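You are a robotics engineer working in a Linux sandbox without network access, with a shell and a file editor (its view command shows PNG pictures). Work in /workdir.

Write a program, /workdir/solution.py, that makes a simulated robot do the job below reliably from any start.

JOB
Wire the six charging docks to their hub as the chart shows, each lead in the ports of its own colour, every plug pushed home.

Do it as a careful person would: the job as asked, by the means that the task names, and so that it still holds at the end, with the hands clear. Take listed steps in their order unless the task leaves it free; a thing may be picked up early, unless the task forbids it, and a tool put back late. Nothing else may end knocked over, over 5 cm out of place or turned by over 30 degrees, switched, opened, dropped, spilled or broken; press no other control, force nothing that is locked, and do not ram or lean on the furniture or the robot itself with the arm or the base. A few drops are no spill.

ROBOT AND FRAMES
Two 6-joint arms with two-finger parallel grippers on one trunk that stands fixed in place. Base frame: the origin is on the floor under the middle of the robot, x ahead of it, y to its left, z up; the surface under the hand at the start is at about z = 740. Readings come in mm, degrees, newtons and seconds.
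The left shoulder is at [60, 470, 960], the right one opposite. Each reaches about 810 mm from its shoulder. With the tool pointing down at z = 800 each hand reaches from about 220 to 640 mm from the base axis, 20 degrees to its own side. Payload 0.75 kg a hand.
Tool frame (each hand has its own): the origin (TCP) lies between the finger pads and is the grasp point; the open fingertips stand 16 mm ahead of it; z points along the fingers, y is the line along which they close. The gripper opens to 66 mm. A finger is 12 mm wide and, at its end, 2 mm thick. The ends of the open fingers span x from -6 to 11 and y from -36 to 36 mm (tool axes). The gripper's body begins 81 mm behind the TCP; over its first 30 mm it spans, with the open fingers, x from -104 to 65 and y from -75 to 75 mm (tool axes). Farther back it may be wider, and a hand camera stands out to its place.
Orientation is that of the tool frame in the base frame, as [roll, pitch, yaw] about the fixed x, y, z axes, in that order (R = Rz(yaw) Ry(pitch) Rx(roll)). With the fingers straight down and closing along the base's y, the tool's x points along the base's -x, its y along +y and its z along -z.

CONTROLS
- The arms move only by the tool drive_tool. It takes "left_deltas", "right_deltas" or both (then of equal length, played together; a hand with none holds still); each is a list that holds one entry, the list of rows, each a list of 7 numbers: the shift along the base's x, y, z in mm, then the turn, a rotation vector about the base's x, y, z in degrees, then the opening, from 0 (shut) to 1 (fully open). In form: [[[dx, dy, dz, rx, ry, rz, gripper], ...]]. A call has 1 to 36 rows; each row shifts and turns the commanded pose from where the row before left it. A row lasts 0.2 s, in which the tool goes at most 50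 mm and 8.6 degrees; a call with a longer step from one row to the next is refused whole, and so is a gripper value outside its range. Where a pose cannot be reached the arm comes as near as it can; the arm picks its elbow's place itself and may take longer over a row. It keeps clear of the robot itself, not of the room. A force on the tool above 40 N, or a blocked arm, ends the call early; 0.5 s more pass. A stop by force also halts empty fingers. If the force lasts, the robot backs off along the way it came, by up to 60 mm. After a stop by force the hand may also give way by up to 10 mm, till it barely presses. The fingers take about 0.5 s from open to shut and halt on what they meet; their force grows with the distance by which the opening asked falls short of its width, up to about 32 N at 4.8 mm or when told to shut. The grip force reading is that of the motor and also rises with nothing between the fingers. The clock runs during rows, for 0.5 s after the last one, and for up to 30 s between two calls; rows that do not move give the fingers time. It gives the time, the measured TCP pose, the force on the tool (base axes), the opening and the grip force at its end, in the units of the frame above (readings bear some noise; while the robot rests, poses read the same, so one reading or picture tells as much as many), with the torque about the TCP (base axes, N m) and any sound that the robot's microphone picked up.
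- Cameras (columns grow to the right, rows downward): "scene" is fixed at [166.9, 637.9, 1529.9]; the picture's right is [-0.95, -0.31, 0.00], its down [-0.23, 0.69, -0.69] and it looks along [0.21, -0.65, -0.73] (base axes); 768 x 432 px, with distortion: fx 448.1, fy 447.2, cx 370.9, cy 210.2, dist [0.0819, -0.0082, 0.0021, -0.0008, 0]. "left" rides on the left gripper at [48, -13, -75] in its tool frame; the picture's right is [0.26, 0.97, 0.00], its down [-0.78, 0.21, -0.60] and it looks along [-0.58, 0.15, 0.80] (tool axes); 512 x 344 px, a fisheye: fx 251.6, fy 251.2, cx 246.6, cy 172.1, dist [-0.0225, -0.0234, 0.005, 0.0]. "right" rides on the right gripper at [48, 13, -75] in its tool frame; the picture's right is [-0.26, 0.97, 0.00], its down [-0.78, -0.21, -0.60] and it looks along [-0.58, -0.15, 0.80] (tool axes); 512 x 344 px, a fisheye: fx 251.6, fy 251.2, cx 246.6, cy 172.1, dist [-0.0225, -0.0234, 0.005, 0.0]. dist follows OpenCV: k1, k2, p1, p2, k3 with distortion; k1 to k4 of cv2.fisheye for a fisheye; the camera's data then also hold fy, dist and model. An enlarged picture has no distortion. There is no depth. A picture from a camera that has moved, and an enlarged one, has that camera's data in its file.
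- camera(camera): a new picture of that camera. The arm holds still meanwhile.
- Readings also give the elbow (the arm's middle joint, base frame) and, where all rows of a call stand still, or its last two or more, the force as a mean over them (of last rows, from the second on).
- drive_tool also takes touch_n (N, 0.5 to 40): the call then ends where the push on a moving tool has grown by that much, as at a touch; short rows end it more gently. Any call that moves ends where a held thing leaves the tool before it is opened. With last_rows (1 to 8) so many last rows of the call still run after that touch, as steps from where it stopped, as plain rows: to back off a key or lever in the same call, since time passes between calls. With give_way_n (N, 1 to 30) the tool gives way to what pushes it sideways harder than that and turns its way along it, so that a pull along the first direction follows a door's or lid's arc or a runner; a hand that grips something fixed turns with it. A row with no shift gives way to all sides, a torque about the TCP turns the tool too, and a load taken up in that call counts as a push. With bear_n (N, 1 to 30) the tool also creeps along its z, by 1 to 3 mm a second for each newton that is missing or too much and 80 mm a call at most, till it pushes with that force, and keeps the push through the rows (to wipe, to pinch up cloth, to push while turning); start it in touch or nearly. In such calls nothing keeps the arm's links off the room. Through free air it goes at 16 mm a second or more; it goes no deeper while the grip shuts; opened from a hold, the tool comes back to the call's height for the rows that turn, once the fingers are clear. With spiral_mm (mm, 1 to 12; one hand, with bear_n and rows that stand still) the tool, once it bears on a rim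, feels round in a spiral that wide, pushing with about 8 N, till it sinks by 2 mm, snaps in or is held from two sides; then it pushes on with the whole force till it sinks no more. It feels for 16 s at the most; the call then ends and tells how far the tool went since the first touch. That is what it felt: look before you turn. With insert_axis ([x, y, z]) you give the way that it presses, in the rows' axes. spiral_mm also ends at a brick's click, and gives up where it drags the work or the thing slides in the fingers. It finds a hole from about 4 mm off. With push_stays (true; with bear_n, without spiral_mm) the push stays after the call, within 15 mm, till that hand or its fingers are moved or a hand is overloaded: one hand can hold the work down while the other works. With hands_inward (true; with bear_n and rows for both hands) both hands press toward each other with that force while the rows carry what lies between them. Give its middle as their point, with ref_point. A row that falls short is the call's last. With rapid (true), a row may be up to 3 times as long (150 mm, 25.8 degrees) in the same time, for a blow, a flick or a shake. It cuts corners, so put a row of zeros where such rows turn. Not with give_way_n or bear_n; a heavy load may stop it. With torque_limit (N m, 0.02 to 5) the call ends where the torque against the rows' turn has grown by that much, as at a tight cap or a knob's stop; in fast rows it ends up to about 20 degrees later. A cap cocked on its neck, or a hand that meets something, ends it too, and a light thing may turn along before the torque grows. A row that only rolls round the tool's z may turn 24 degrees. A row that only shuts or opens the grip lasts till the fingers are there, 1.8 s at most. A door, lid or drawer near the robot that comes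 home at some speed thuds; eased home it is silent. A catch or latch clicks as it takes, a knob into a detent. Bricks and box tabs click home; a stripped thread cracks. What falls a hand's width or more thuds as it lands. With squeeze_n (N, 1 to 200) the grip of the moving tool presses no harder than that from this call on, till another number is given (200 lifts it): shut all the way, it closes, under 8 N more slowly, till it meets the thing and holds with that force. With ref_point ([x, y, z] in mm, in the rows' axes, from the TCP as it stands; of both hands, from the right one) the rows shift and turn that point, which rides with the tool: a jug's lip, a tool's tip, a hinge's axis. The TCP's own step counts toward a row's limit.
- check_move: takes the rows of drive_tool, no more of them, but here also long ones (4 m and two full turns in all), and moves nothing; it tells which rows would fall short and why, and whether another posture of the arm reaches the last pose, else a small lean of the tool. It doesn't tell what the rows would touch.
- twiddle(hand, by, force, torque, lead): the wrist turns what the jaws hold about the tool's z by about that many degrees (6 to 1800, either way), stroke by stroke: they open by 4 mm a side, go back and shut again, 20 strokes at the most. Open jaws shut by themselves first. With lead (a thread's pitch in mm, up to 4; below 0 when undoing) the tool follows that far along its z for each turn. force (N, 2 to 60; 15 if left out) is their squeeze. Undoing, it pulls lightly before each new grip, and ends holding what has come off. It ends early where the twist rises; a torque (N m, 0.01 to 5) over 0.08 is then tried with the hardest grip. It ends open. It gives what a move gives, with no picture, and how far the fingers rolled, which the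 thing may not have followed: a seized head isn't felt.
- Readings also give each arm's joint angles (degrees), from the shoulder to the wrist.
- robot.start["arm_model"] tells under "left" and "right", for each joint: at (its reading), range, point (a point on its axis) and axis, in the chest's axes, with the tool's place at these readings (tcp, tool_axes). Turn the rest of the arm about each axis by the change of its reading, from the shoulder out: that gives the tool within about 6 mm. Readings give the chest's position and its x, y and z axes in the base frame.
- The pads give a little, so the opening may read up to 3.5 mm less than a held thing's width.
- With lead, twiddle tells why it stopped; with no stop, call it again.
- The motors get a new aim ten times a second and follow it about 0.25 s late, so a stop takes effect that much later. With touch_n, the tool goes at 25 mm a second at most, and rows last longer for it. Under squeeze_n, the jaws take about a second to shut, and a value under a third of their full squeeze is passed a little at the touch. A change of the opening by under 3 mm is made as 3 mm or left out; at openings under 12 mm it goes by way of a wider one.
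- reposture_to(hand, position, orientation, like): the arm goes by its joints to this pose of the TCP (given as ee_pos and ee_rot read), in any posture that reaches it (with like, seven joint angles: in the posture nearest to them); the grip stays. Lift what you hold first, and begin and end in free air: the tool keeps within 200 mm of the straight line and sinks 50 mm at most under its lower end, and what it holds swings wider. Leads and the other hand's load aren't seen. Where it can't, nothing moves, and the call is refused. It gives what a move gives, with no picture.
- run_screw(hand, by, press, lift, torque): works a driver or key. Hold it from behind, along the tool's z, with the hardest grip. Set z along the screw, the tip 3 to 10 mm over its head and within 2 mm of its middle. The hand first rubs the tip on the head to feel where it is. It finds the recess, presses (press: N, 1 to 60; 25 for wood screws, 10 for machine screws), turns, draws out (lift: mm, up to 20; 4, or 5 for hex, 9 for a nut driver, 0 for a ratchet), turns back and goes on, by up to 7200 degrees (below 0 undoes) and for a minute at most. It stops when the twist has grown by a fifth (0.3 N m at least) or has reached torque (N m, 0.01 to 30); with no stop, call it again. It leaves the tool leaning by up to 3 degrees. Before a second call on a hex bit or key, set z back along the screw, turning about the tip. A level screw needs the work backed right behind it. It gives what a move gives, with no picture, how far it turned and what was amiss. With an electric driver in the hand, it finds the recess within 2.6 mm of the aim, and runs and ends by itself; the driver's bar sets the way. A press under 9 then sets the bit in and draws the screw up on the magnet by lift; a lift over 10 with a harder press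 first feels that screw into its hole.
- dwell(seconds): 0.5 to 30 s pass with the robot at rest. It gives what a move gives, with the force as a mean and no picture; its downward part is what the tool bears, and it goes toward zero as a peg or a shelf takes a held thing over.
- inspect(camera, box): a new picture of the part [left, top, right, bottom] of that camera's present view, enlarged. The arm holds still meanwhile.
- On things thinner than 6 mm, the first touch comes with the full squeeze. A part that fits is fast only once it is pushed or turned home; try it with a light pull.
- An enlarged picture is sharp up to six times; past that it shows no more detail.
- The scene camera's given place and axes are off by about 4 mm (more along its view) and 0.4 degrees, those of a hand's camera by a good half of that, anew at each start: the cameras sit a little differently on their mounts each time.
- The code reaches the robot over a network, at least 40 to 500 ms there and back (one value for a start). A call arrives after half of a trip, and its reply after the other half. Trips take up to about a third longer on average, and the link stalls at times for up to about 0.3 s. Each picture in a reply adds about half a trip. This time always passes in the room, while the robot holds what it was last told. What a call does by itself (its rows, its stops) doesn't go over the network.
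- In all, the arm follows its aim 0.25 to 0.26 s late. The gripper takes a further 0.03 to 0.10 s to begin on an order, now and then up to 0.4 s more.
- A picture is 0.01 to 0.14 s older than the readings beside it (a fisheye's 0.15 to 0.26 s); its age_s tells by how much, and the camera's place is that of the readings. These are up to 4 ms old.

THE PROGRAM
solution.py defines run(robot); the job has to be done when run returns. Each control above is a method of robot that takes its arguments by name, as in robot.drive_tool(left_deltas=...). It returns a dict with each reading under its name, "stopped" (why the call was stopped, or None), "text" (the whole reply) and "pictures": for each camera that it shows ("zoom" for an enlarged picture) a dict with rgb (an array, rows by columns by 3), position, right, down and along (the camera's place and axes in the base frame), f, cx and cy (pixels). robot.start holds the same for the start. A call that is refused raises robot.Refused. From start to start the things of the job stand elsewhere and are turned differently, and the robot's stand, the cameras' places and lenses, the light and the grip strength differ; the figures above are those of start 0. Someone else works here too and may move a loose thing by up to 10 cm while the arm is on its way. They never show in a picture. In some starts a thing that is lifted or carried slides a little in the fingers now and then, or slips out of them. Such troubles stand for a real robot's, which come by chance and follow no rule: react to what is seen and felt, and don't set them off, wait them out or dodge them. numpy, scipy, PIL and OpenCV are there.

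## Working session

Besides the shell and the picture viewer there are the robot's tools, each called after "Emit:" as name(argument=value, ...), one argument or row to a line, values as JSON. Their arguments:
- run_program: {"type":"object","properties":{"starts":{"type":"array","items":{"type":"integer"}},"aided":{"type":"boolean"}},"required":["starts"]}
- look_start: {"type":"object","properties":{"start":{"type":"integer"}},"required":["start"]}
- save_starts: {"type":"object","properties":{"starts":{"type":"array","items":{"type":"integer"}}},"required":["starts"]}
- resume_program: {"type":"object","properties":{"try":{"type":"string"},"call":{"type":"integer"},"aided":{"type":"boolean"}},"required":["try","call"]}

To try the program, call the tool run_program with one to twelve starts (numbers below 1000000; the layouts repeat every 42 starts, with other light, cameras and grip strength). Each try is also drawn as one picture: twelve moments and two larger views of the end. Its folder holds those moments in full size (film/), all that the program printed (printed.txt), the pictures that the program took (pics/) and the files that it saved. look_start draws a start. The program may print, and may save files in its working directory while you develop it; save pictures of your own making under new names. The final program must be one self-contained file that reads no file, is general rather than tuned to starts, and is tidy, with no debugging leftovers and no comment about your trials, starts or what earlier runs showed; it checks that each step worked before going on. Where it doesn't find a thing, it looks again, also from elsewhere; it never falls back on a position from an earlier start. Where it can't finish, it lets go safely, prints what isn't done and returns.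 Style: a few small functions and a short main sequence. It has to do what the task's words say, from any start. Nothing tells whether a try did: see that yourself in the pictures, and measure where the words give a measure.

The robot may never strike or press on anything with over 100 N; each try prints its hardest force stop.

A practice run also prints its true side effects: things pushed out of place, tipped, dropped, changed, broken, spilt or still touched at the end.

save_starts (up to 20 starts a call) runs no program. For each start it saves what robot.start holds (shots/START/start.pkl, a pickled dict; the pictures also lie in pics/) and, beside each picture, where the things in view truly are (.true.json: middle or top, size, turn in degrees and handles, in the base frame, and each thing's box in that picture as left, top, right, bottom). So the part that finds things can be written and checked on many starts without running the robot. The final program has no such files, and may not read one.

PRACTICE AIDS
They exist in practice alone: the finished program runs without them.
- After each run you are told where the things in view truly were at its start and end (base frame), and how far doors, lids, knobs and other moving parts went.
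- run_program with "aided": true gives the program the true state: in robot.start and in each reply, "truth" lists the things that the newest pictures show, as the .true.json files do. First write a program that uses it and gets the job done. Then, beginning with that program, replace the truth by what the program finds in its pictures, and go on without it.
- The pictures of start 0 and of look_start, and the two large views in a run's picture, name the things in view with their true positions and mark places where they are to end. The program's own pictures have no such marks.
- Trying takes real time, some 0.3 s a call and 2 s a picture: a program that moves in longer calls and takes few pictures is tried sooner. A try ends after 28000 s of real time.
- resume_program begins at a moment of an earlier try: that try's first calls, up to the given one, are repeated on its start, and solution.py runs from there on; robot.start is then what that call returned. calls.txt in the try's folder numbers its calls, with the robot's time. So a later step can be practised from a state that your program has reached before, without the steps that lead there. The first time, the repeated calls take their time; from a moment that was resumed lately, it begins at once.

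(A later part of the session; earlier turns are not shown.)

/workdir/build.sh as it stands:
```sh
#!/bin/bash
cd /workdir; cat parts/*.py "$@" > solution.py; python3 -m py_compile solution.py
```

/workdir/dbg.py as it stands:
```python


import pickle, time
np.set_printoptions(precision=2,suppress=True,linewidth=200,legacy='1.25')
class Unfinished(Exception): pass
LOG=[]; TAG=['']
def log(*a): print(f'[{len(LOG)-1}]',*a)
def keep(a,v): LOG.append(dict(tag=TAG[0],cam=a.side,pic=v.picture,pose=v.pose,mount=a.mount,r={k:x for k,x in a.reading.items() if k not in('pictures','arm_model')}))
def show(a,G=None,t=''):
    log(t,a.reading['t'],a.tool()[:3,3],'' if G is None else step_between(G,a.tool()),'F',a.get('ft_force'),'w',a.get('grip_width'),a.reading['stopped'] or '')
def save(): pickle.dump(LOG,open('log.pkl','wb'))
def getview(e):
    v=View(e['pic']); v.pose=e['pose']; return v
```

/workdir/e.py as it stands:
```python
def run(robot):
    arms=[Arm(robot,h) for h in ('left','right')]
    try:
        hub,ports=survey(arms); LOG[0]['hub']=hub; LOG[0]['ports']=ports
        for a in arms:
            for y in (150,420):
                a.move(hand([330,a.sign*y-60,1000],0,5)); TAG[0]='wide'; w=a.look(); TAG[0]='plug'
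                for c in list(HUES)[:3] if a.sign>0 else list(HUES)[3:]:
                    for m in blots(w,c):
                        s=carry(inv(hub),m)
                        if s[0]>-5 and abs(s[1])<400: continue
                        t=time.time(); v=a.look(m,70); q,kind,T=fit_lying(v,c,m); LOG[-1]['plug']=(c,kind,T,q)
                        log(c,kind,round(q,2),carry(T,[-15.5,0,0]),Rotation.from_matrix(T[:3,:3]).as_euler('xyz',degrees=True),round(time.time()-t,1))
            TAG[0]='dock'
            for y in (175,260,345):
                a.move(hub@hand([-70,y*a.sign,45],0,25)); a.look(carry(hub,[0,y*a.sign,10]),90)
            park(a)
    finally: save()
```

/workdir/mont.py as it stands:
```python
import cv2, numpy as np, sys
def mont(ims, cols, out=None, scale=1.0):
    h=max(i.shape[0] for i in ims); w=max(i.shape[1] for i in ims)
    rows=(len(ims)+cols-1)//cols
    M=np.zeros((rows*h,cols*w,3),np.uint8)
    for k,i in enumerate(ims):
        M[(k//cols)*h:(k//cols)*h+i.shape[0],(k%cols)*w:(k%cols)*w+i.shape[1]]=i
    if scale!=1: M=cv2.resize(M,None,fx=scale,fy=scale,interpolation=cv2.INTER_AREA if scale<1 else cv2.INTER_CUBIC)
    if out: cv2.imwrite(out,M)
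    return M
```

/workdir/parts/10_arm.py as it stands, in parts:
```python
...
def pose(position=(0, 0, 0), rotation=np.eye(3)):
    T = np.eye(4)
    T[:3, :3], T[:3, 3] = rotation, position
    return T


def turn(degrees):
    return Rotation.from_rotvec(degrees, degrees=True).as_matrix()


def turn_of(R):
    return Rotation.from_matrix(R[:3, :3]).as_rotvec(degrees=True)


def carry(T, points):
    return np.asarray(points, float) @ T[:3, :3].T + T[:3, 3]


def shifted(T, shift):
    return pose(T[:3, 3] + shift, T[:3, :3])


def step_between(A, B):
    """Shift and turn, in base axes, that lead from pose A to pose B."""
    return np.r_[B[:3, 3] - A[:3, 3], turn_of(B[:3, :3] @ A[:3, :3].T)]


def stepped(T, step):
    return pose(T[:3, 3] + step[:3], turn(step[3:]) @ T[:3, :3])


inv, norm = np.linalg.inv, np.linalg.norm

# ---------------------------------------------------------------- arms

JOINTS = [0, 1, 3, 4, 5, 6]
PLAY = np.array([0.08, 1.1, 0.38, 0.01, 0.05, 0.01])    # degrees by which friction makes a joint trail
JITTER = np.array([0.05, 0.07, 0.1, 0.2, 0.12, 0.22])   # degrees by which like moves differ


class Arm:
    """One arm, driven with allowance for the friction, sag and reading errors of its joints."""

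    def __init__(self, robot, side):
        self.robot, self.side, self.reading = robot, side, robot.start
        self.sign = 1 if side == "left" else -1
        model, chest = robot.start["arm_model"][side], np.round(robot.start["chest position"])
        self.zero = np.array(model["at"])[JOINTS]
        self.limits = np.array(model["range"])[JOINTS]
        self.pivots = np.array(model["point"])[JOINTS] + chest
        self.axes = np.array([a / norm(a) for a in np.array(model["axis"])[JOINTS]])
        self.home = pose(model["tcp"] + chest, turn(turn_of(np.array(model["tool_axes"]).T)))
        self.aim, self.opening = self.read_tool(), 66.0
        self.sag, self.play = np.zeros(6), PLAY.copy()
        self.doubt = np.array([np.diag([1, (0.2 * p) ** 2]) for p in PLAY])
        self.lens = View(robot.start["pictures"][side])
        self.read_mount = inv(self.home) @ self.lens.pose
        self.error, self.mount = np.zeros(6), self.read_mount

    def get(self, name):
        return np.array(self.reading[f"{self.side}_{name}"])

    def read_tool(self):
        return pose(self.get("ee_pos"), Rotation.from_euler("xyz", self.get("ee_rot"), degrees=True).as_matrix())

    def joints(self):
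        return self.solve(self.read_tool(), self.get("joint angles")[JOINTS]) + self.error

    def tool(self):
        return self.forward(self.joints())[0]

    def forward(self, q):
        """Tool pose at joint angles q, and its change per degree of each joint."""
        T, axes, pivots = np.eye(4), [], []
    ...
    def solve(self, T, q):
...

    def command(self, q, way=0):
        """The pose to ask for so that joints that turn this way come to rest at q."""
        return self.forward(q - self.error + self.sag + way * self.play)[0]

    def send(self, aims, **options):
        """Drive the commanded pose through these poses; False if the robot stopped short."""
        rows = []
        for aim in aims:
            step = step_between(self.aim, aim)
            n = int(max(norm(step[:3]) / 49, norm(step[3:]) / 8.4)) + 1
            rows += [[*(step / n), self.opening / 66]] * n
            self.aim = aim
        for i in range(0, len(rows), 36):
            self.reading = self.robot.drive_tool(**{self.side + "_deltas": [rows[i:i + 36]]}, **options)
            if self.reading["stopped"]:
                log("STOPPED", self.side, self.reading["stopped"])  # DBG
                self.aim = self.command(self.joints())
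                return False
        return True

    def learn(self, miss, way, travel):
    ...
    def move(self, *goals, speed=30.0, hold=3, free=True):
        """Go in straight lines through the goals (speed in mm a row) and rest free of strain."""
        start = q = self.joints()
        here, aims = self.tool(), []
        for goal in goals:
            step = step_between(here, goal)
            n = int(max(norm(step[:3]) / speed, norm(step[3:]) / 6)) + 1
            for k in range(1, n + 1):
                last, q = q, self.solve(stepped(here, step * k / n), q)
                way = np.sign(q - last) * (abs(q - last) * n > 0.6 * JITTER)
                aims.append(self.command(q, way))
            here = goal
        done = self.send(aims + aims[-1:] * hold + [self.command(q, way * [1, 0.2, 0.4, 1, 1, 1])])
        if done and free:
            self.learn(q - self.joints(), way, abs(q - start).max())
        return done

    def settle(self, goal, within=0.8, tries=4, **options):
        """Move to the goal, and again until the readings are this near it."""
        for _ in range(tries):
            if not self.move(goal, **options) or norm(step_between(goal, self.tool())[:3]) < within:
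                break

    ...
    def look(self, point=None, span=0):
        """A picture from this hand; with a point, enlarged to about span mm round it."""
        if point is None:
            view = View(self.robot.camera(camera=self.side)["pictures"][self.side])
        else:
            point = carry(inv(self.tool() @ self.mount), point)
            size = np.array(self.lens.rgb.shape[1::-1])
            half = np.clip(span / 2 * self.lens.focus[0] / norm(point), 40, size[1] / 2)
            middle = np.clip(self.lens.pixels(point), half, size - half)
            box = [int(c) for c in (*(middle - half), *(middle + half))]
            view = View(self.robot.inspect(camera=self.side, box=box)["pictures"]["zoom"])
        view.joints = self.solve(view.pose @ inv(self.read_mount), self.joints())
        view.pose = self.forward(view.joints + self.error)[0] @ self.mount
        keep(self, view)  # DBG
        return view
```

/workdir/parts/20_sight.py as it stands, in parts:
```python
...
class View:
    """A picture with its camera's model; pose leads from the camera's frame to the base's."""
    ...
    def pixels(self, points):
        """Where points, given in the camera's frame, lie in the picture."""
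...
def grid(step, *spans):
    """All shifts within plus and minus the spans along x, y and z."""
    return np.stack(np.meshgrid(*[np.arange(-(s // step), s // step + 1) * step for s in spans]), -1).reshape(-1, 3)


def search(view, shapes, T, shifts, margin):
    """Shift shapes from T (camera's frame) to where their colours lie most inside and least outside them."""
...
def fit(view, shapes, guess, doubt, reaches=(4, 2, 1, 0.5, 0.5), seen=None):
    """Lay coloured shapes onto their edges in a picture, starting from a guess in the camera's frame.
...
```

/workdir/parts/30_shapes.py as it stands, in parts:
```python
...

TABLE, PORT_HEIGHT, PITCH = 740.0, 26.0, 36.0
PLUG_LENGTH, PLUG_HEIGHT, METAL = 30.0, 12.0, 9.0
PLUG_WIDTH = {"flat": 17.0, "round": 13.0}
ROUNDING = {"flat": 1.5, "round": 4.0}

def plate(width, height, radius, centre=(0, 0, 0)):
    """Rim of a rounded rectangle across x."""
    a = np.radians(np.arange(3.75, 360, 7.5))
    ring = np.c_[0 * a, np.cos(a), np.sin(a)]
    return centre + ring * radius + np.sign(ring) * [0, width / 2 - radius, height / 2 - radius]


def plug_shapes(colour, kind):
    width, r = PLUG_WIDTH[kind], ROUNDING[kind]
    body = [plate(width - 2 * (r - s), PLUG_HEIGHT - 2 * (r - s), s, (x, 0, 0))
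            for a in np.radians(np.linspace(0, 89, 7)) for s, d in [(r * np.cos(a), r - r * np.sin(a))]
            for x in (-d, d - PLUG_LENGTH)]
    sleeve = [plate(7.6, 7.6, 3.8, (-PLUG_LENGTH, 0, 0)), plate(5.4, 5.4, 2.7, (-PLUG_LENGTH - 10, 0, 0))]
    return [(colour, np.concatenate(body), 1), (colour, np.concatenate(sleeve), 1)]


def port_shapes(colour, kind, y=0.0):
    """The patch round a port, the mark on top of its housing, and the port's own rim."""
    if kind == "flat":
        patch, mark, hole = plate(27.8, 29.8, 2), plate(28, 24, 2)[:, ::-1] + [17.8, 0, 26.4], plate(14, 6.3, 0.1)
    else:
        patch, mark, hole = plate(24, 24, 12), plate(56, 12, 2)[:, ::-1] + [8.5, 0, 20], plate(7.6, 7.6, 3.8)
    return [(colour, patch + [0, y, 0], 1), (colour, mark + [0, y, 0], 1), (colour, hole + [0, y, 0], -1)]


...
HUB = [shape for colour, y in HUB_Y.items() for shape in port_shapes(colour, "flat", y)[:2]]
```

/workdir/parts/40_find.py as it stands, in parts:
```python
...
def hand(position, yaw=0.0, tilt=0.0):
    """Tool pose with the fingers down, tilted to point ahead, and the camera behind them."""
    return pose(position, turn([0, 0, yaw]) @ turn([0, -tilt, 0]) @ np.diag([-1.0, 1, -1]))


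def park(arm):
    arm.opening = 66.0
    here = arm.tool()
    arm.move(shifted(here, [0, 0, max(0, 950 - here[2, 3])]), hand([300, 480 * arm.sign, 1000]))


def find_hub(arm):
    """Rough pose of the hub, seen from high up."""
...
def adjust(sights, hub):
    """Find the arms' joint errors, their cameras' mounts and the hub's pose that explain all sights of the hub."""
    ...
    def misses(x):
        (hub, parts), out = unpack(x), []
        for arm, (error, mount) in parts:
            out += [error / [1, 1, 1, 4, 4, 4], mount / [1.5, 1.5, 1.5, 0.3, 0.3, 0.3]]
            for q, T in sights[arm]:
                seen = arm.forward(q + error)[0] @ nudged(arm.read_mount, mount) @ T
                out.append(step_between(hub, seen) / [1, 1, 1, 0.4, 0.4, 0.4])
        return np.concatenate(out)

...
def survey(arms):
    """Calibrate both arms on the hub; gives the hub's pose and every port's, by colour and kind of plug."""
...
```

View /workdir/v/a.png

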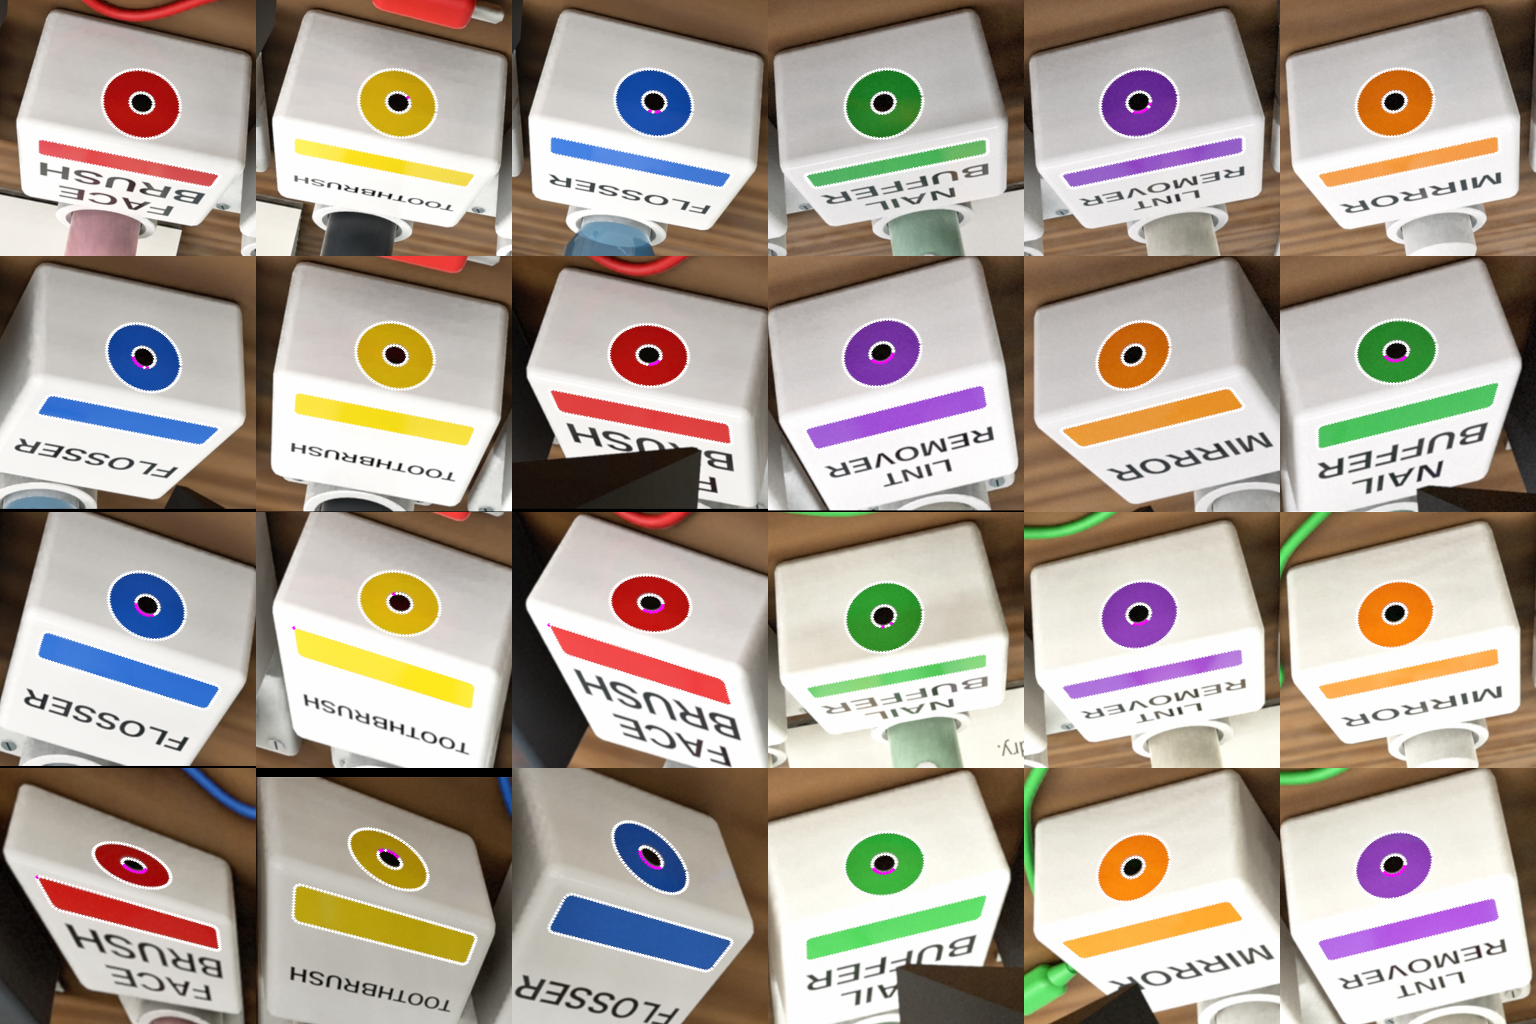

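```bash
cd /workdir && python3 - <<'E'
p='parts/30_shapes.py'; s=open(p).read()
s=s.replace("plate(56, 12, 2)[:, ::-1] + [8.5, 0, 20], plate(7.6, 7.6, 3.8)","plate(56, 12.1, 2)[:, ::-1] + [10.7, 0, 16.15], plate(7.2, 7.2, 3.6)")
s=s.replace('"flat": 1.5, "round": 4.0','"flat": 2.0, "round": 4.0').replace("plate(7.6, 7.6, 3.8, (-PLUG_LENGTH, 0, 0)), plate(5.4, 5.4, 2.7,","plate(8, 8, 4, (-PLUG_LENGTH, 0, 0)), plate(5, 5, 2.5,")
open(p,'w').write(s)
E
./build.sh dbg.py e.py
cat > m14.py <<'E'
from ba import *
from mont import mont
ims=[]
L=pickle.load(open(f'runs/010_start1/log.pkl','rb')); hub=L[0]['hub']
for i,c in ((48,'yellow'),(65,'purple'),(10,'hub')):
    e=L[i]; v=getview(e)
    if c=='hub': sh=HUB; G=hub
    else: sh=port_shapes(c,'round'); G=hub@pose([0,{'yellow':260,'purple':-260}[c],0])
    _,T=search(v,sh[:1] if c!='hub' else sh,inv(v.pose)@G,grid(1,14,10,0),1.5); T,q=fit(v,sh,T,[15,15,15,1,1,1],(5,3,2,1,1,.5)); print(step_between(hub,v.pose@T))
    im=np.clip(v.picture['rgb'][...,::-1].astype(float)**.6*255**.4,0,255).astype(np.uint8); im=cv2.resize(im,None,fx=1,fy=1)
    for z,col in ((-26,(0,0,255)),(-30,(0,255,0)),(-34,(255,0,0))):
        for y in (np.arange(-35,36,5) if c!='hub' else np.arange(-120,121,10)): cv2.circle(im,tuple((v.pixels(carry(T,[0,y,z]))*16).astype(int).tolist()),20,col,-1,cv2.LINE_AA,4)
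    ims.append(im)
mont(ims,3,'v/a.png')
E
python3 m14.py
```

```text
[ -6.03 260.42   0.06   0.02   0.13  -0.29]
[   5.44 -260.79    1.05   -0.22    0.15   -0.32]
[-1.06 -0.23  0.42  0.06  0.34  0.33]
```

View /workdir/v/a.png

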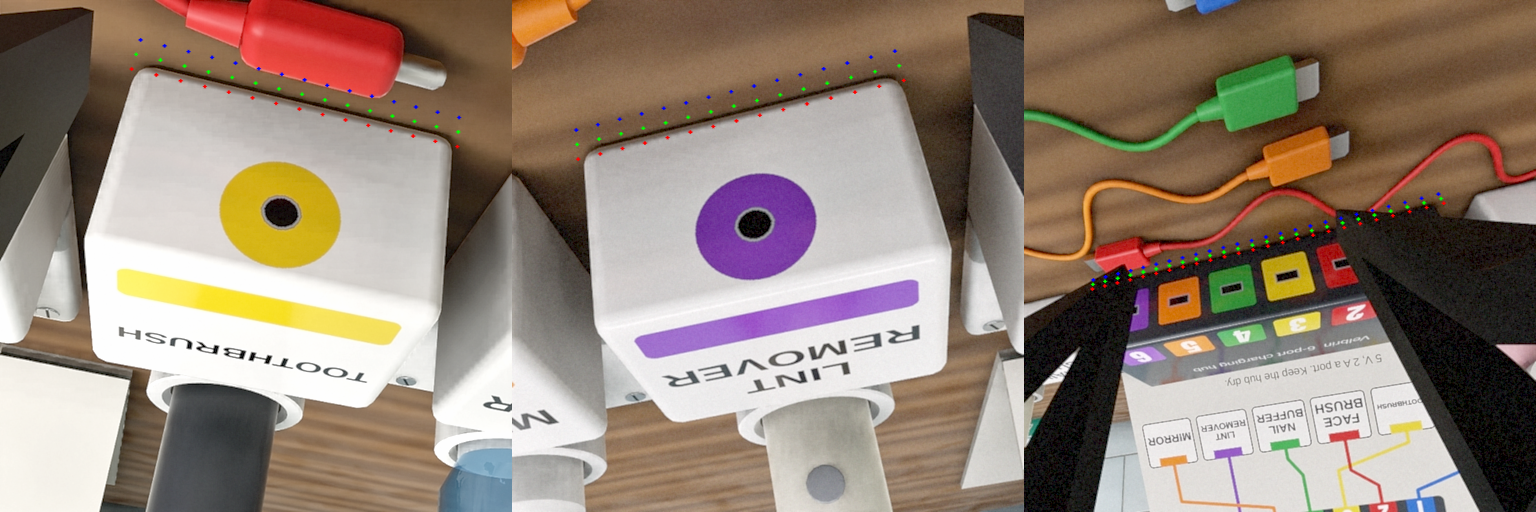

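```bash
cd /workdir
python3 - <<'E'
p='parts/30_shapes.py'; s=open(p).read()
s=s.replace("740.0, 26.0, 36.0","740.0, 30.0, 36.0"); open(p,'w').write(s)
p='parts/10_arm.py'; s=open(p).read()
s=s.replace('''            if self.reading["stopped"]:
                log("STOPPED", self.side, self.reading["stopped"])  # DBG
                self.aim = self.command(self.joints())
                return False
        return True
''','''            if self.reading["stopped"] or "out of reach" in self.reading["text"]:
                log("STOPPED", self.side, self.reading["stopped"], notes(self.reading))  # DBG
                self.aim = self.command(self.joints())
                self.doubt[:, 0, 0] += 1
                return False
        return True
''')
s=s.replace('''    def command(self, q, way=0):''','''    def postures(self, T):
        """The joint angles, with the wrist bent either way, that put the tool at T with room to spare."""
        q = self.solve(T, self.zero)
        if norm(step_between(self.forward(q)[0], T)) > 0.1:
            return []
        both = (np.array([q, q * [1, 1, 1, 1, -1, 1] + [0, 0, 0, 180, 0, 180]]) + 180) % 360 - 180
        return [q for q in both if (abs(q - self.limits.mean(1)) < np.ptp(self.limits, axis=1) / 2 - SPARE).all()]

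    def command(self, q, way=0):''')
s=s.replace('''class Arm:''','''SPARE = np.array([8, 5, 12, 10, 8, 10])                 # degrees kept clear of the joints' ends


class Arm:''').replace("differ\n\n\nSPARE","differ\nSPARE")
s=s.replace('''    def settle(''','''    def swing(self, q):
        """Go by the joints to this posture."""
        aim, like = self.command(q), np.insert(q - self.error, 2, 0)
        angles = Rotation.from_matrix(aim[:3, :3]).as_euler("xyz", degrees=True)
        self.reading = self.robot.reposture_to(hand=self.side, position=aim[:3, 3].tolist(),
                                               orientation=angles.tolist(), like=like.tolist())
        self.aim = aim

    def settle(''')
open(p,'w').write(s)
s=open('dbg.py').read()
s+='''def notes(r): return [x for x in r['text'].split('\\n') if not x.startswith(('left_','right_','t:','chest','left joints','right joints'))]
'''
s=s.replace("a.reading['stopped'] or '')","a.reading['stopped'] or '',notes(a.reading) or '')")
open('dbg.py','w').write(s)
E
cat > parts/50_work.py <<'E'


def grasp(tilt):
    """The tool's pose in the frame of a plug that it takes off the table."""
    t = np.radians(tilt)
    return hand([-15.5, 0, 4 * np.cos(t) + 7 * np.sin(t) - PLUG_HEIGHT / 2], 0, tilt) @ pose([0, 0, -12])
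E
cat > e.py <<'E'
def quick(arm):
    view,T=find_hub(arm); sights={arm:[(view.joints,T)]}; hub=adjust(sights,view.pose@T)
    for x, y, z, yaw, tilt in ((-130, 0, 130, 0, 40), (-110, 70, 70, -25, 25), (-110, -50, 70, 25, 25),(-100, 0, 65, 0, 25), (-60, 0, 150, 0, 10)):
        arm.move(hub @ hand([x, y * arm.sign, z], yaw * arm.sign, tilt))
        view = arm.look(hub[:3, 3], 230)
        _, T = search(view, HUB, inv(view.pose) @ hub, grid(3, 15, 15, 9), 3)
        T, match = fit(view, HUB, T, [10, 10, 10, 3, 3, 3])
        sights[arm].append((view.joints, T)); hub = adjust(sights, hub)
    return hub
def run(robot):
    L,R=arms=[Arm(robot,h) for h in ('left','right')]
    try:
        hub,ports=survey(arms); LOG[0]['hub']=hub; LOG[0]['ports']=ports
        TAG[0]='gripper'
        G=hand([340,-130,1010],90,50); qs=R.postures(G); log(qs); R.swing(qs[0]); show(R,G,'swing'); log(R.joints())
        for yaw,o in ((0,66),(-90,66),(-90,16)):
            L.opening=o; L.move(hand([340,120,1000],yaw,0)); R.look(); LOG[-1]['other']=L.tool(); R.look(carry(L.tool(),[0,0,-50]),260); LOG[-1]['other']=L.tool()
        park(L)
        TAG[0]='swing'
        for G in (hand([380,-420,860],0,45),hand([380,-420,860],-90,25),hand([380,-420,860],0,45),hand([330,-300,1000],0,5)):
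            qs=R.postures(G); q=min(qs,key=lambda q:abs(q[3])); log(qs); t=R.reading['t']; R.swing(q); show(R,G,f"swing {R.reading['t']-t:.1f}"); log(R.joints()); R.settle(G); show(R,G,'settled')
    finally: save()
E
./build.sh dbg.py e.py
```

```text
(no output)
```

Emit:
run_program(
  starts=[0],
)

```text
start 0: the program ran to its end; ended at 111 s after 70 calls; force stops 0; side effects: none; picture: runs/011_start0/film.png
truly, at the start (base frame, mm): blue lead middle [448.0, 197.0, 744.0]; flat blue plug middle [431.0, 30.0, 746.0], turned 179.0 degrees; round blue plug middle [472.0, 364.0, 746.0], turned -9.0 degrees; yellow lead middle [314.0, 100.0, 742.0]; flat yellow plug middle [314.0, -70.0, 746.0], turned -180.0 degrees; round yellow plug middle [314.0, 269.0, 746.0], turned 0.0 degrees; red lead middle [468.0, 130.0, 744.0]; flat red plug middle [450.0, -40.0, 746.0], turned 175.0 degrees; round red plug middle [483.0, 298.0, 746.0], turned -6.0 degrees; green lead middle [470.0, -379.0, 742.0]; flat green plug middle [450.0, -212.0, 746.0], turned 12.0 degrees; round green plug middle [520.0, -544.0, 746.0], turned -168.0 degrees; purple lead middle [409.0, -411.0, 742.0]; flat purple plug middle [354.0, -251.0, 746.0], turned 19.0 degrees; round purple plug middle [465.0, -572.0, 746.0], turned -161.0 degrees; orange lead middle [450.0, -276.0, 743.0]
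truly, at the end (base frame, mm): blue lead middle [448.0, 197.0, 744.0]; flat blue plug middle [431.0, 30.0, 746.0], turned 179.0 degrees; round blue plug middle [472.0, 364.0, 746.0], turned -9.0 degrees; yellow lead middle [314.0, 100.0, 742.0]; flat yellow plug middle [314.0, -70.0, 746.0], turned -180.0 degrees; round yellow plug middle [314.0, 269.0, 746.0], turned 0.0 degrees; red lead middle [468.0, 130.0, 744.0]; flat red plug middle [450.0, -40.0, 746.0], turned 175.0 degrees; round red plug middle [483.0, 298.0, 746.0], turned -6.0 degrees; green lead middle [470.0, -379.0, 742.0]; flat green plug middle [450.0, -212.0, 746.0], turned 12.0 degrees; round green plug middle [520.0, -544.0, 746.0], turned -168.0 degrees; purple lead middle [409.0, -411.0, 742.0]; flat purple plug middle [354.0, -251.0, 746.0], turned 19.0 degrees; round purple plug middle [465.0, -572.0, 746.0], turned -161.0 degrees; orange lead middle [450.0, -276.0, 743.0]
5,   0.51, 113.27,  56.75,  49.56, -88.66]), array([  33.75,    0.51,  113.27, -123.25,  -49.56,   91.34])]
[18] swing 72.4 [ 334.52 -132.59  996.71] [ -5.48  -2.59 -13.29  -2.01   1.46   0.19] F [-4.3 -3.3 -0.2] w 66.1  
[18] [ 34.19   1.11 114.22  55.25  49.52 -87.37]
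[18] STOPPED left None ['left hand out of reach, approached as far as the arm can: row 1 (row 1: joint 5 at its end (1 is at the shoulder); short by 47.0 mm and 0.0 degrees)']
[20] STOPPED left None ['left hand out of reach, approached as far as the arm can: row 1 (row 1: joint 5 at its end (1 is at the shoulder); short by 41.0 mm and 3.0 degrees)']
[22] STOPPED left None ['left hand out of reach, approached as far as the arm can: row 1 (row 1: joint 5 at its end (1 is at the shoulder); short by 42.0 mm and 3.0 degrees)']
[24] STOPPED left None ['left hand out of reach, approached as far as the arm can: row 2 (row 2: joint 5 at its end (1 is at the shoulder); short by 40.0 mm and 0.0 degrees)']
[24] [array([  15.61,   -3.78,  154.63, -142.7 ,   18.28,  155.26]), array([ 15.61,  -3.78, 154.63,  37.3 , -18.28, -24.74])]
[24] swing 7.3 79.7 [ 375.69 -416.42  848.86] [ -4.31   3.58 -11.14  -0.49   1.95   0.99] F [ 4.3  2.  -2.1] w 66.1  
[24] [ 16.28  -1.82 154.65  36.61 -18.13 -24.27]
[24] settled 86.7 [ 378.91 -419.9   858.84] [-1.09  0.1  -1.16 -0.    0.26  0.11] F [-0.9  0.  -0.5] w 66.1  
[24] [array([ 22.76,  12.42, 119.17, -26.32,  61.34, 128.14]), array([ 22.76,  12.42, 119.17, 153.68, -61.34, -51.86])]
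[24] swing 2.7 89.4 [ 377.01 -420.44  857.7 ] [-2.99 -0.44 -2.3   0.3   0.53  0.23] F [-5.1 -3.   0.6] w 66.1  
[24] [ 22.66  12.36 119.74 -25.94  60.96 127.62]
[24] settled 95.9 [ 379.89 -419.97  858.57] [-0.11  0.03 -1.43 -0.1   0.07  0.05] F [ 1.2  0.6 -1.1] w 66.1  
[24] [array([  15.61,   -3.78,  154.63, -142.7 ,   18.28,  155.26]), array([ 15.61,  -3.78, 154.63,  37.3 , -18.28, -24.74])]
[24] swing 2.8 98.7 [ 380.31 -418.81  857.59] [ 0.31  1.19 -2.41  0.28  0.46 -0.01] F [ 5.4  1.  -3.7] w 66.1  
[24] [ 15.65  -3.2  154.38  36.85 -18.06 -24.01]
[24] settled 105.1 [ 379.51 -419.29  859.53] [-0.49  0.71 -0.47 -0.07  0.06  0.14] F [1.  1.4 0. ] w 66.1  
[24] [array([ 33.93,  -8.96, 111.8 ,  -2.88,  73.07,  34.62])]
[24] swing 2.6 107.7 [ 328.59 -300.77  991.67] [-1.41 -0.77 -8.33 -0.43  1.06  0.25] F [ 0.7  0.3 -4.3] w 66.1  
[24] [ 33.79  -8.19 112.57  -2.62  72.62  34.2 ]
[24] settled 111.0 [ 329.4  -299.77  999.53] [-0.6   0.23 -0.47  0.08  0.26  0.19] F [ 1.3  0.3 -0.2] w 66.1
```

```bash
cd /workdir && cut -c1-220 runs/011_start0/printed.txt | head -24; python3 -c "
import pickle,numpy as np
L=pickle.load(open('runs/011_start0/log.pkl','rb'))
for i in range(10,21):
    r=L[i]['r']; s='left'; print(i,L[i]['cam'],r['t'],r[s+'_ee_pos'],r[s+'_ee_rot'],r[s+'_joint angles'])
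"
```

```text
[0] adjust [ 547.21 -111.78   -1.65   -0.     -0.81   -0.53    1.53   -0.05    0.23   -0.04    0.21   -0.08    0.01    0.      0.  ] 0.2610520078594456
[1] adjust [ 553.7  -105.15   -0.71   -0.     -0.57    0.46    0.52   -0.68    2.12   -0.11    0.31   -0.29   -0.14   -0.01   -0.02] 0.8628842759182597
[2] adjust [ 554.87 -103.38   -0.47   -0.     -0.47    0.51    0.31   -0.67    2.31    0.26    0.61    0.21   -0.11   -0.01   -0.03] 0.8367179177947304
[4] adjust [ 553.02 -104.04   -0.63   -0.     -0.57    0.48    0.46   -0.56    2.09   -0.27    0.54   -0.47   -0.09   -0.06   -0.04] 0.9068512661059138
[5] adjust [ 553.66 -102.99   -0.23   -0.01   -0.36    0.23    0.38   -0.43    2.38   -0.51    1.23   -0.27    0.01    0.04    0.03] 0.9214715172522606
[5] STOPPED left None ['left hand out of reach, approached as far as the arm can: row 15 (row 15: joint 5 at its end (1 is at the shoulder); short by 11.0 mm and 0.0 degrees)']
[6] adjust [ 547.65 -107.75   -0.82    0.56   -0.38    0.26    0.38   -0.42    2.37   -0.41    1.22   -0.4     0.01    0.03    0.02   -0.78   -0.03    0.08    0.75    0.21    0.64   -0.08    0.06    0.19
    0.02    0.      0.01] 0.783413922547247
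[7] adjust [ 551.64 -104.03   -0.56    0.16   -0.4     0.33    0.36   -0.44    2.28   -0.12    1.41   -0.39    0.01   -0.01   -0.02   -0.99    0.55   -0.36    0.43   -0.21    0.41   -0.62   -0.53    0.27
   -0.04    0.06    0.07] 0.8501074840154579
[8] adjust [ 551.07 -104.57   -0.7     0.22   -0.41    0.36    0.36   -0.45    2.23   -0.06    1.51   -0.36    0.01   -0.03   -0.03   -0.64    0.74   -0.55    0.45    0.23    0.63   -1.     -0.6     1.58
   -0.22    0.14    0.15] 0.8669280013784088
[9] adjust [ 555.05 -101.     -0.37   -0.18   -0.42    0.39    0.35   -0.46    2.19    0.09    1.61   -0.34    0.01   -0.04   -0.05   -0.68    1.08   -0.91    0.28    0.03    0.59   -0.41    0.14    3.68
   -0.19    0.21    0.18] 0.8898810580037505
[10] adjust [ 555.18 -100.86   -0.38   -0.19   -0.42    0.4     0.35   -0.46    2.18    0.12    1.63   -0.34    0.01   -0.05   -0.05   -0.68    1.08   -0.91    0.29    0.01    0.59   -0.45    0.05    3.81
   -0.22    0.22    0.18] 0.8631000378088707
[11] adjust [ 555.86 -100.26   -0.32   -0.26   -0.42    0.4     0.34   -0.46    2.17    0.13    1.64   -0.33    0.01   -0.05   -0.05   -0.66    1.08   -1.06    0.27    0.12    0.48   -0.52   -0.65    4.32
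   -0.18    0.23    0.19] 0.8538254863896918
[11] STOPPED left None ['left hand out of reach, approached as far as the arm can: row 1 (row 1: joint 5 at its end (1 is at the shoulder); short by 37.0 mm and 1.0 degrees)']
[12] STOPPED left None ['left hand out of reach, approached as far as the arm can: row 1 (row 1: joint 5 at its end (1 is at the shoulder); short by 36.0 mm and 1.0 degrees)']
[13] STOPPED left None ['left hand out of reach, approached as far as the arm can: row 1 (row 1: joint 5 at its end (1 is at the shoulder); short by 43.0 mm and 1.0 degrees)']
[14] STOPPED left None ['left hand out of reach, approached as far as the arm can: row 2 (row 2: joint 5 at its end (1 is at the shoulder); short by 39.0 mm and 0.0 degrees)']
[16] dock orange 0.96 [  -1.79 -346.09    2.76   -0.21    0.08   -0.11] [1. 1. 1.]
[17] dock green 0.98 [  -0.47 -176.13    2.42   -0.16    0.01   -0.05] [1.   1.   0.74]
10 right 50.5 [482.3, 290.5, 1175.1] [-179.1, 5.0, 171.4] [23.2, 32.8, 0.0, 16.9, -0.5, 125.3, 14.2]
11 right 53.4 [482.1, 290.7, 1175.6] [-179.1, 5.1, 171.4] [23.2, 32.7, 0.0, 16.9, -0.5, 125.3, 14.2]
12 left 59.6 [481.7, 290.8, 1176.6] [-179.0, 5.2, 171.4] [23.2, 32.6, 0.0, 16.9, -0.5, 125.3, 14.2]
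13 left 60.8 [477.5, 292.7, 1187.1] [-178.7, 6.5, 171.5] [23.2, 32.6, 0.0, 14.2, -0.5, 126.6, 14.2]
14 left 61.9 [477.5, 292.7, 1187.2] [-178.7, 6.5, 171.5] [23.2, 32.7, 0.0, 14.1, -0.5, 126.6, 14.2]
15 right 66.3 [477.6, 292.7, 1187.5] [-178.7, 6.6, 171.5] [23.2, 32.8, 0.0, 13.9, -0.4, 126.7, 14.2]
16 right 66.3 [477.6, 292.7, 1187.5] [-178.7, 6.6, 171.5] [23.2, 32.8, 0.0, 13.9, -0.4, 126.7, 14.2]
17 right 66.3 [477.6, 292.7, 1187.5] [-178.7, 6.6, 171.5] [23.2, 32.8, 0.0, 13.9, -0.4, 126.7, 14.2]
18 right 66.3 [477.6, 292.7, 1187.5] [-178.7, 6.6, 171.5] [23.2, 32.8, 0.0, 13.9, -0.4, 126.7, 14.2]
19 right 72.4 [477.7, 292.8, 1187.4] [-178.7, 6.6, 171.5] [23.1, 32.9, 0.0, 13.8, -0.4, 126.7, 14.2]
20 right 72.4 [477.7, 292.8, 1187.4] [-178.7, 6.6, 171.5] [23.1, 32.9, 0.0, 13.8, -0.4, 126.7, 14.2]
```

View /workdir/runs/011_start0/film.png

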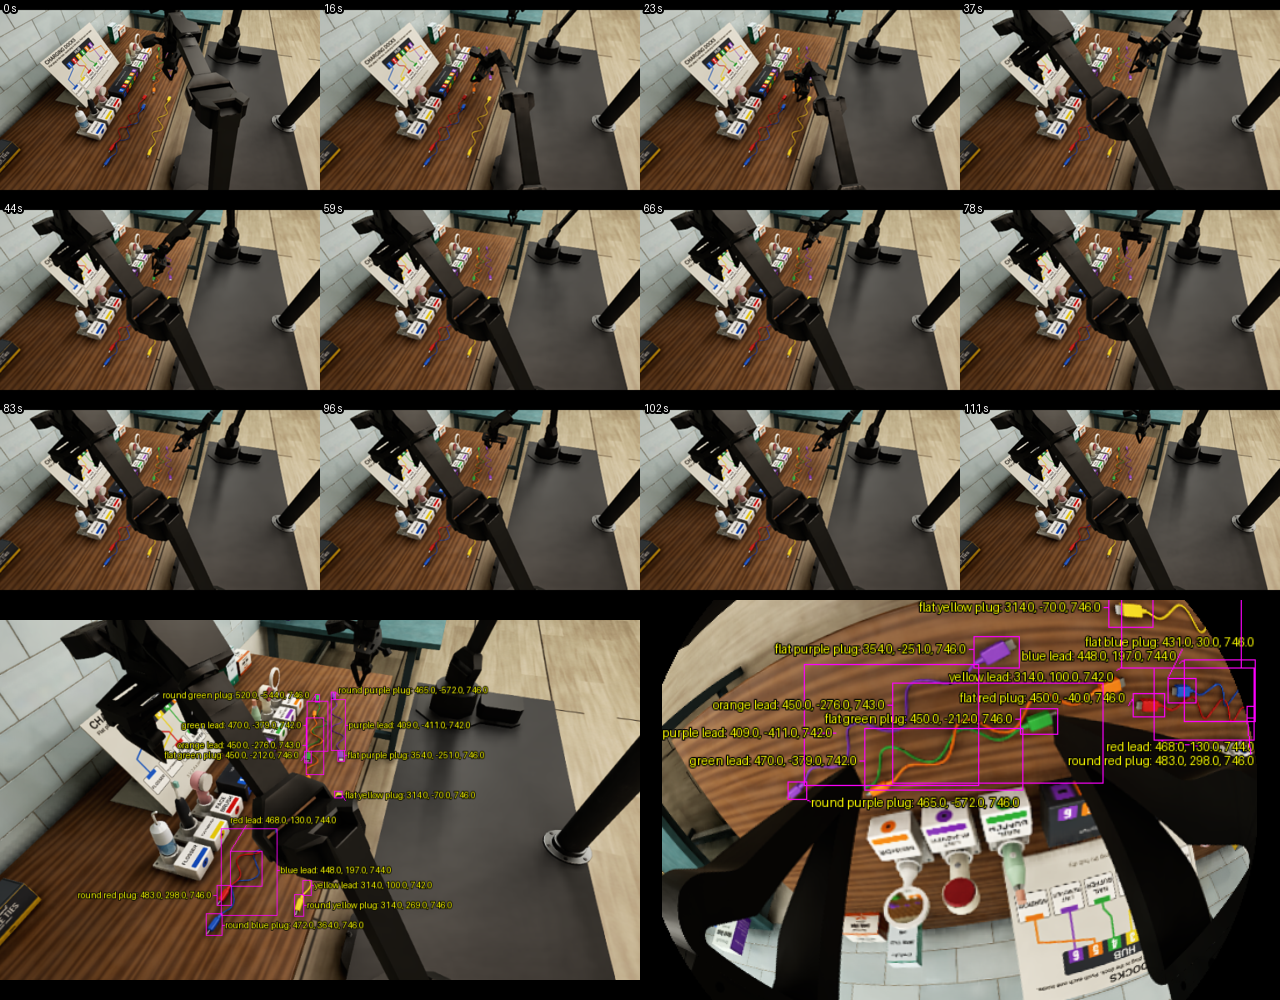

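```bash
cd /workdir && python3 - <<'E'
p='parts/10_arm.py'; s=open(p).read()
a=s.index("# ---------------------------------------------------------------- arms"); b=s.index("    def command(")
s=s[:a]+'''# ---------------------------------------------------------------- arms

JOINTS = [0, 1, 3, 4, 5, 6]
PLAY = np.array([0.08, 1.1, 0.38, 0.01, 0.05, 0.01])    # degrees by which friction makes a joint trail
JITTER = np.array([0.05, 0.07, 0.1, 0.2, 0.12, 0.22])   # degrees by which like moves differ
SPARE = np.array([5, 5, 5, 8, 5, 8])                    # degrees kept clear of the joints' ends
LEAST_BEND = np.radians(16)                             # of the elbow
FLANGE = turn([0, 90, 0])


class Arm:
    """One arm, driven with allowance for the friction, sag and reading errors of its joints."""

    def __init__(self, robot, side):
        self.robot, self.side, self.reading = robot, side, robot.start
        self.sign = 1 if side == "left" else -1
        model, chest = robot.start["arm_model"][side], np.round(robot.start["chest position"])
        points = np.array([*model["point"], model["tcp"]])[[1, 3, 5, 7]] + chest
        self.shoulder, self.links = points[0], norm(np.diff(points, axis=0), axis=1)
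        self.limits = np.array(model["range"])[JOINTS].T + [SPARE, -SPARE]
        home = pose(points[3], turn(turn_of(np.array(model["tool_axes"]).T)))
        self.senses, self.zero = np.array([-self.sign, 1, 1, -self.sign, 1, -self.sign]), 0
        self.zero = np.array(model["at"])[JOINTS] - self.postures(home)[0]
        self.aim, self.opening = self.read_tool(), 66.0
        self.sag, self.play = np.zeros(6), PLAY.copy()
        self.doubt = np.array([np.diag([1, (0.2 * p) ** 2]) for p in PLAY])
        self.lens = View(robot.start["pictures"][side])
        self.read_mount = inv(home) @ self.lens.pose
        self.error, self.mount = np.zeros(6), self.read_mount

    def get(self, name):
        return np.array(self.reading[f"{self.side}_{name}"])

    def read_tool(self):
        return pose(self.get("ee_pos"), euler("xyz", self.get("ee_rot")))

    def joints(self):
        return self.solve(self.read_tool(), self.get("joint angles")[JOINTS]) + self.error

    def tool(self):
        return self.forward(self.joints())

    def forward(self, q):
        a = (q - self.zero) * self.senses
        upper, lower = euler("ZY", [a[0], a[1] - 90]), euler("ZY", [a[0], a[1] + a[2] - 90])
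        flange = lower @ euler("XYX", a[3:])
        return pose(self.shoulder + self.links @ [upper[:, 0], lower[:, 0], flange[:, 0]], flange @ FLANGE)

    def postures(self, T):
        """The joint angles, with the wrist bent either way, that bring the tool as near to T as it gets."""
        (x, y, z), (a, b, _) = carry(T, [0, 0, -self.links[2]]) - self.shoulder, self.links
        bend = np.arccos(np.clip((x * x + y * y + z * z - a * a - b * b) / (2 * a * b), -1, np.cos(LEAST_BEND)))
        lift = np.arctan2(np.hypot(x, y), z) - np.arctan2(b * np.sin(bend), a + b * np.cos(bend))
        arm = np.degrees([np.arctan2(y, x), lift, bend])
        wrist = euler("ZY", [arm[0], arm[1] + arm[2] - 90]).T @ T[:3, :3] @ FLANGE.T
        a = np.r_[arm, Rotation.from_matrix(wrist).as_euler("XYX", degrees=True)]
        return (np.array([a, a * [1, 1, 1, 1, -1, 1] + [0, 0, 0, 180, 0, 180]]) * self.senses + self.zero + 180) % 360 - 180

    def solve(self, T, near):
        return near + min((self.postures(T) - near + 180) % 360 - 180, key=norm)

'''+s[b:]
s=s.replace("way * self.play)[0]","way * self.play)").replace("self.error)[0] @ self.mount","self.error) @ self.mount")
s=s.replace('''def turn_of(R):''','''def euler(axes, degrees):
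    return Rotation.from_euler(axes, degrees, degrees=True).as_matrix()


def turn_of(R):''')
s=s.replace("last, q = q, self.solve(stepped(here, step * k / n), q)","last, q = q, np.clip(self.solve(stepped(here, step * k / n), q), *self.limits)")
open(p,'w').write(s)
p='parts/40_find.py'; s=open(p).read(); s=s.replace("arm.forward(q + error)[0]","arm.forward(q + error)"); open(p,'w').write(s)
E
sed -i 's/qs=R.postures(G); log(qs); R.swing(qs\[0\])/qs=R.postures(G); R.swing(qs[0])/' e.py; python3 - <<'E'
s=open('/workdir/e.py').read(); a=s.index("        TAG[0]='swing'"); b=s.index("    finally"); open('/workdir/e.py','w').write(s[:a]+s[b:])
E
./build.sh dbg.py e.py; cat > m15.py <<'E'
from solution import *
class Rb: pass
for st,run in ((19,'010_start19'),(0,'011_start0')):
  r=Rb(); r.start=pickle.load(open(f'shots/{st}/start.pkl','rb')); L=pickle.load(open(f'runs/{run}/log.pkl','rb'))
  for side in ('left','right'):
    a=Arm(r,side); print(a.zero,a.links,a.shoulder); d=[]
    for e in L:
        a.reading=e['r']; d.append(np.r_[a.joints()-a.get('joint angles')[JOINTS],step_between(a.tool(),a.read_tool())])
    print(np.median(np.abs(d),0),np.abs(d).max(0))
t=time.time()
for i in range(100): a.solve(a.forward(a.zero+30),a.zero)
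print(time.time()-t)
E
python3 m15.py
```

```text
[ -0.   -11.22  11.22   0.04   0.02  -0.06] [305.82 299.99 199.82] [ 60. 470. 960.]
[0.02 0.04 0.04 0.03 0.08 0.05 0.   0.   0.   0.   0.   0.  ] [ 0.12  5.73 11.42  0.58  5.78  2.67  3.64  4.21  3.27  0.    0.    0.  ]
[ -0.01 -11.2   11.2    0.03   0.04  -0.05] [305.8  300.05 199.71] [  60. -470.  960.]
[0.02 0.01 0.03 0.06 0.05 0.09 0.   0.   0.   0.   0.   0.  ] [0.11 0.12 0.18 0.16 0.1  0.18 0.   0.   0.   0.   0.   0.  ]
[ -0.02 -11.23  11.22   0.04   0.03  -0.05] [305.88 299.9  199.72] [ 60. 470. 960.]
[ 0.04  5.13 10.32  0.03  5.27  0.09  3.47  1.49  3.55  0.    0.    0.  ] [ 0.05  6.74 13.42  0.15  6.78  0.14  3.61  1.55  3.89  0.    0.    0.  ]
[ -0.01 -11.21  11.2    0.03   0.05  -0.06] [305.89 299.98 199.71] [  60. -470.  960.]
[0.03 0.02 0.03 0.06 0.05 0.09 0.   0.   0.   0.   0.   0.  ] [0.07 0.09 0.09 0.24 0.14 0.24 0.   0.   0.   0.   0.   0.  ]
0.011401891708374023
```

```bash
cd /workdir && python3 - <<'E'
p='parts/10_arm.py'; s=open(p).read()
s=s.replace("LEAST_BEND = np.radians(16)                             # of the elbow\n","")
s=s.replace("-1, np.cos(LEAST_BEND)))","-1, 1))")
s=s.replace("SPARE = np.array([5, 5, 5, 8, 5, 8])                    # degrees kept clear of the joints' ends","SPARE = np.array([[5, 5, 25, 8, 5, 8], [-5, -5, -5, -8, -5, -8]])  # degrees kept from the joints' ends")
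s=s.replace("+ [SPARE, -SPARE]","+ SPARE")
open(p,'w').write(s)
E
./build.sh dbg.py e.py; python3 m15.py | head -3; grep -n "np.clip(self.solve" solution.py
```

```text
[ -0.   -11.22  11.22   0.04   0.02  -0.06] [305.82 299.99 199.82] [ 60. 470. 960.]
[0.02 0.04 0.04 0.03 0.08 0.03 0.   0.   0.   0.   0.   0.  ] [0.12 0.44 0.9  0.08 0.52 0.18 0.   0.   0.   0.   0.   0.  ]
[ -0.01 -11.2   11.2    0.03   0.04  -0.05] [305.8  300.05 199.71] [  60. -470.  960.]
146:                last, q = q, np.clip(self.solve(stepped(here, step * k / n), q), *self.limits)
```

```bash
cd /workdir && python3 - <<'E'
p='parts/10_arm.py'; s=open(p).read()
s=s.replace("SPARE = np.array([[5, 5, 25, 8, 5, 8], [-5, -5, -5, -8, -5, -8]])  # degrees kept from the joints' ends","SPARE = np.array([5, 5, 5, 8, 5, 8])                    # degrees kept from the joints' ends")
s=s.replace(".T + SPARE",".T + [SPARE, -SPARE]")
s=s.replace("np.clip(self.solve(stepped(here, step * k / n), q), *self.limits)","self.solve(self.within_reach(stepped(here, step * k / n)), q)")
s=s.replace('''    def command(''','''    def within_reach(self, T):
        """T, drawn toward the shoulder as far as it takes to keep the elbow bent."""
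        wrist = carry(T, [0, 0, -self.links[2]]) - self.shoulder
        return shifted(T, wrist * min(0, 0.99 * self.links[:2].sum() / norm(wrist) - 1))

    def command(''')
s=s.replace("that bring the tool as near to T as it gets","that put the tool at T")
open(p,'w').write(s)
E
./build.sh dbg.py e.py
```

```text
(no output)
```

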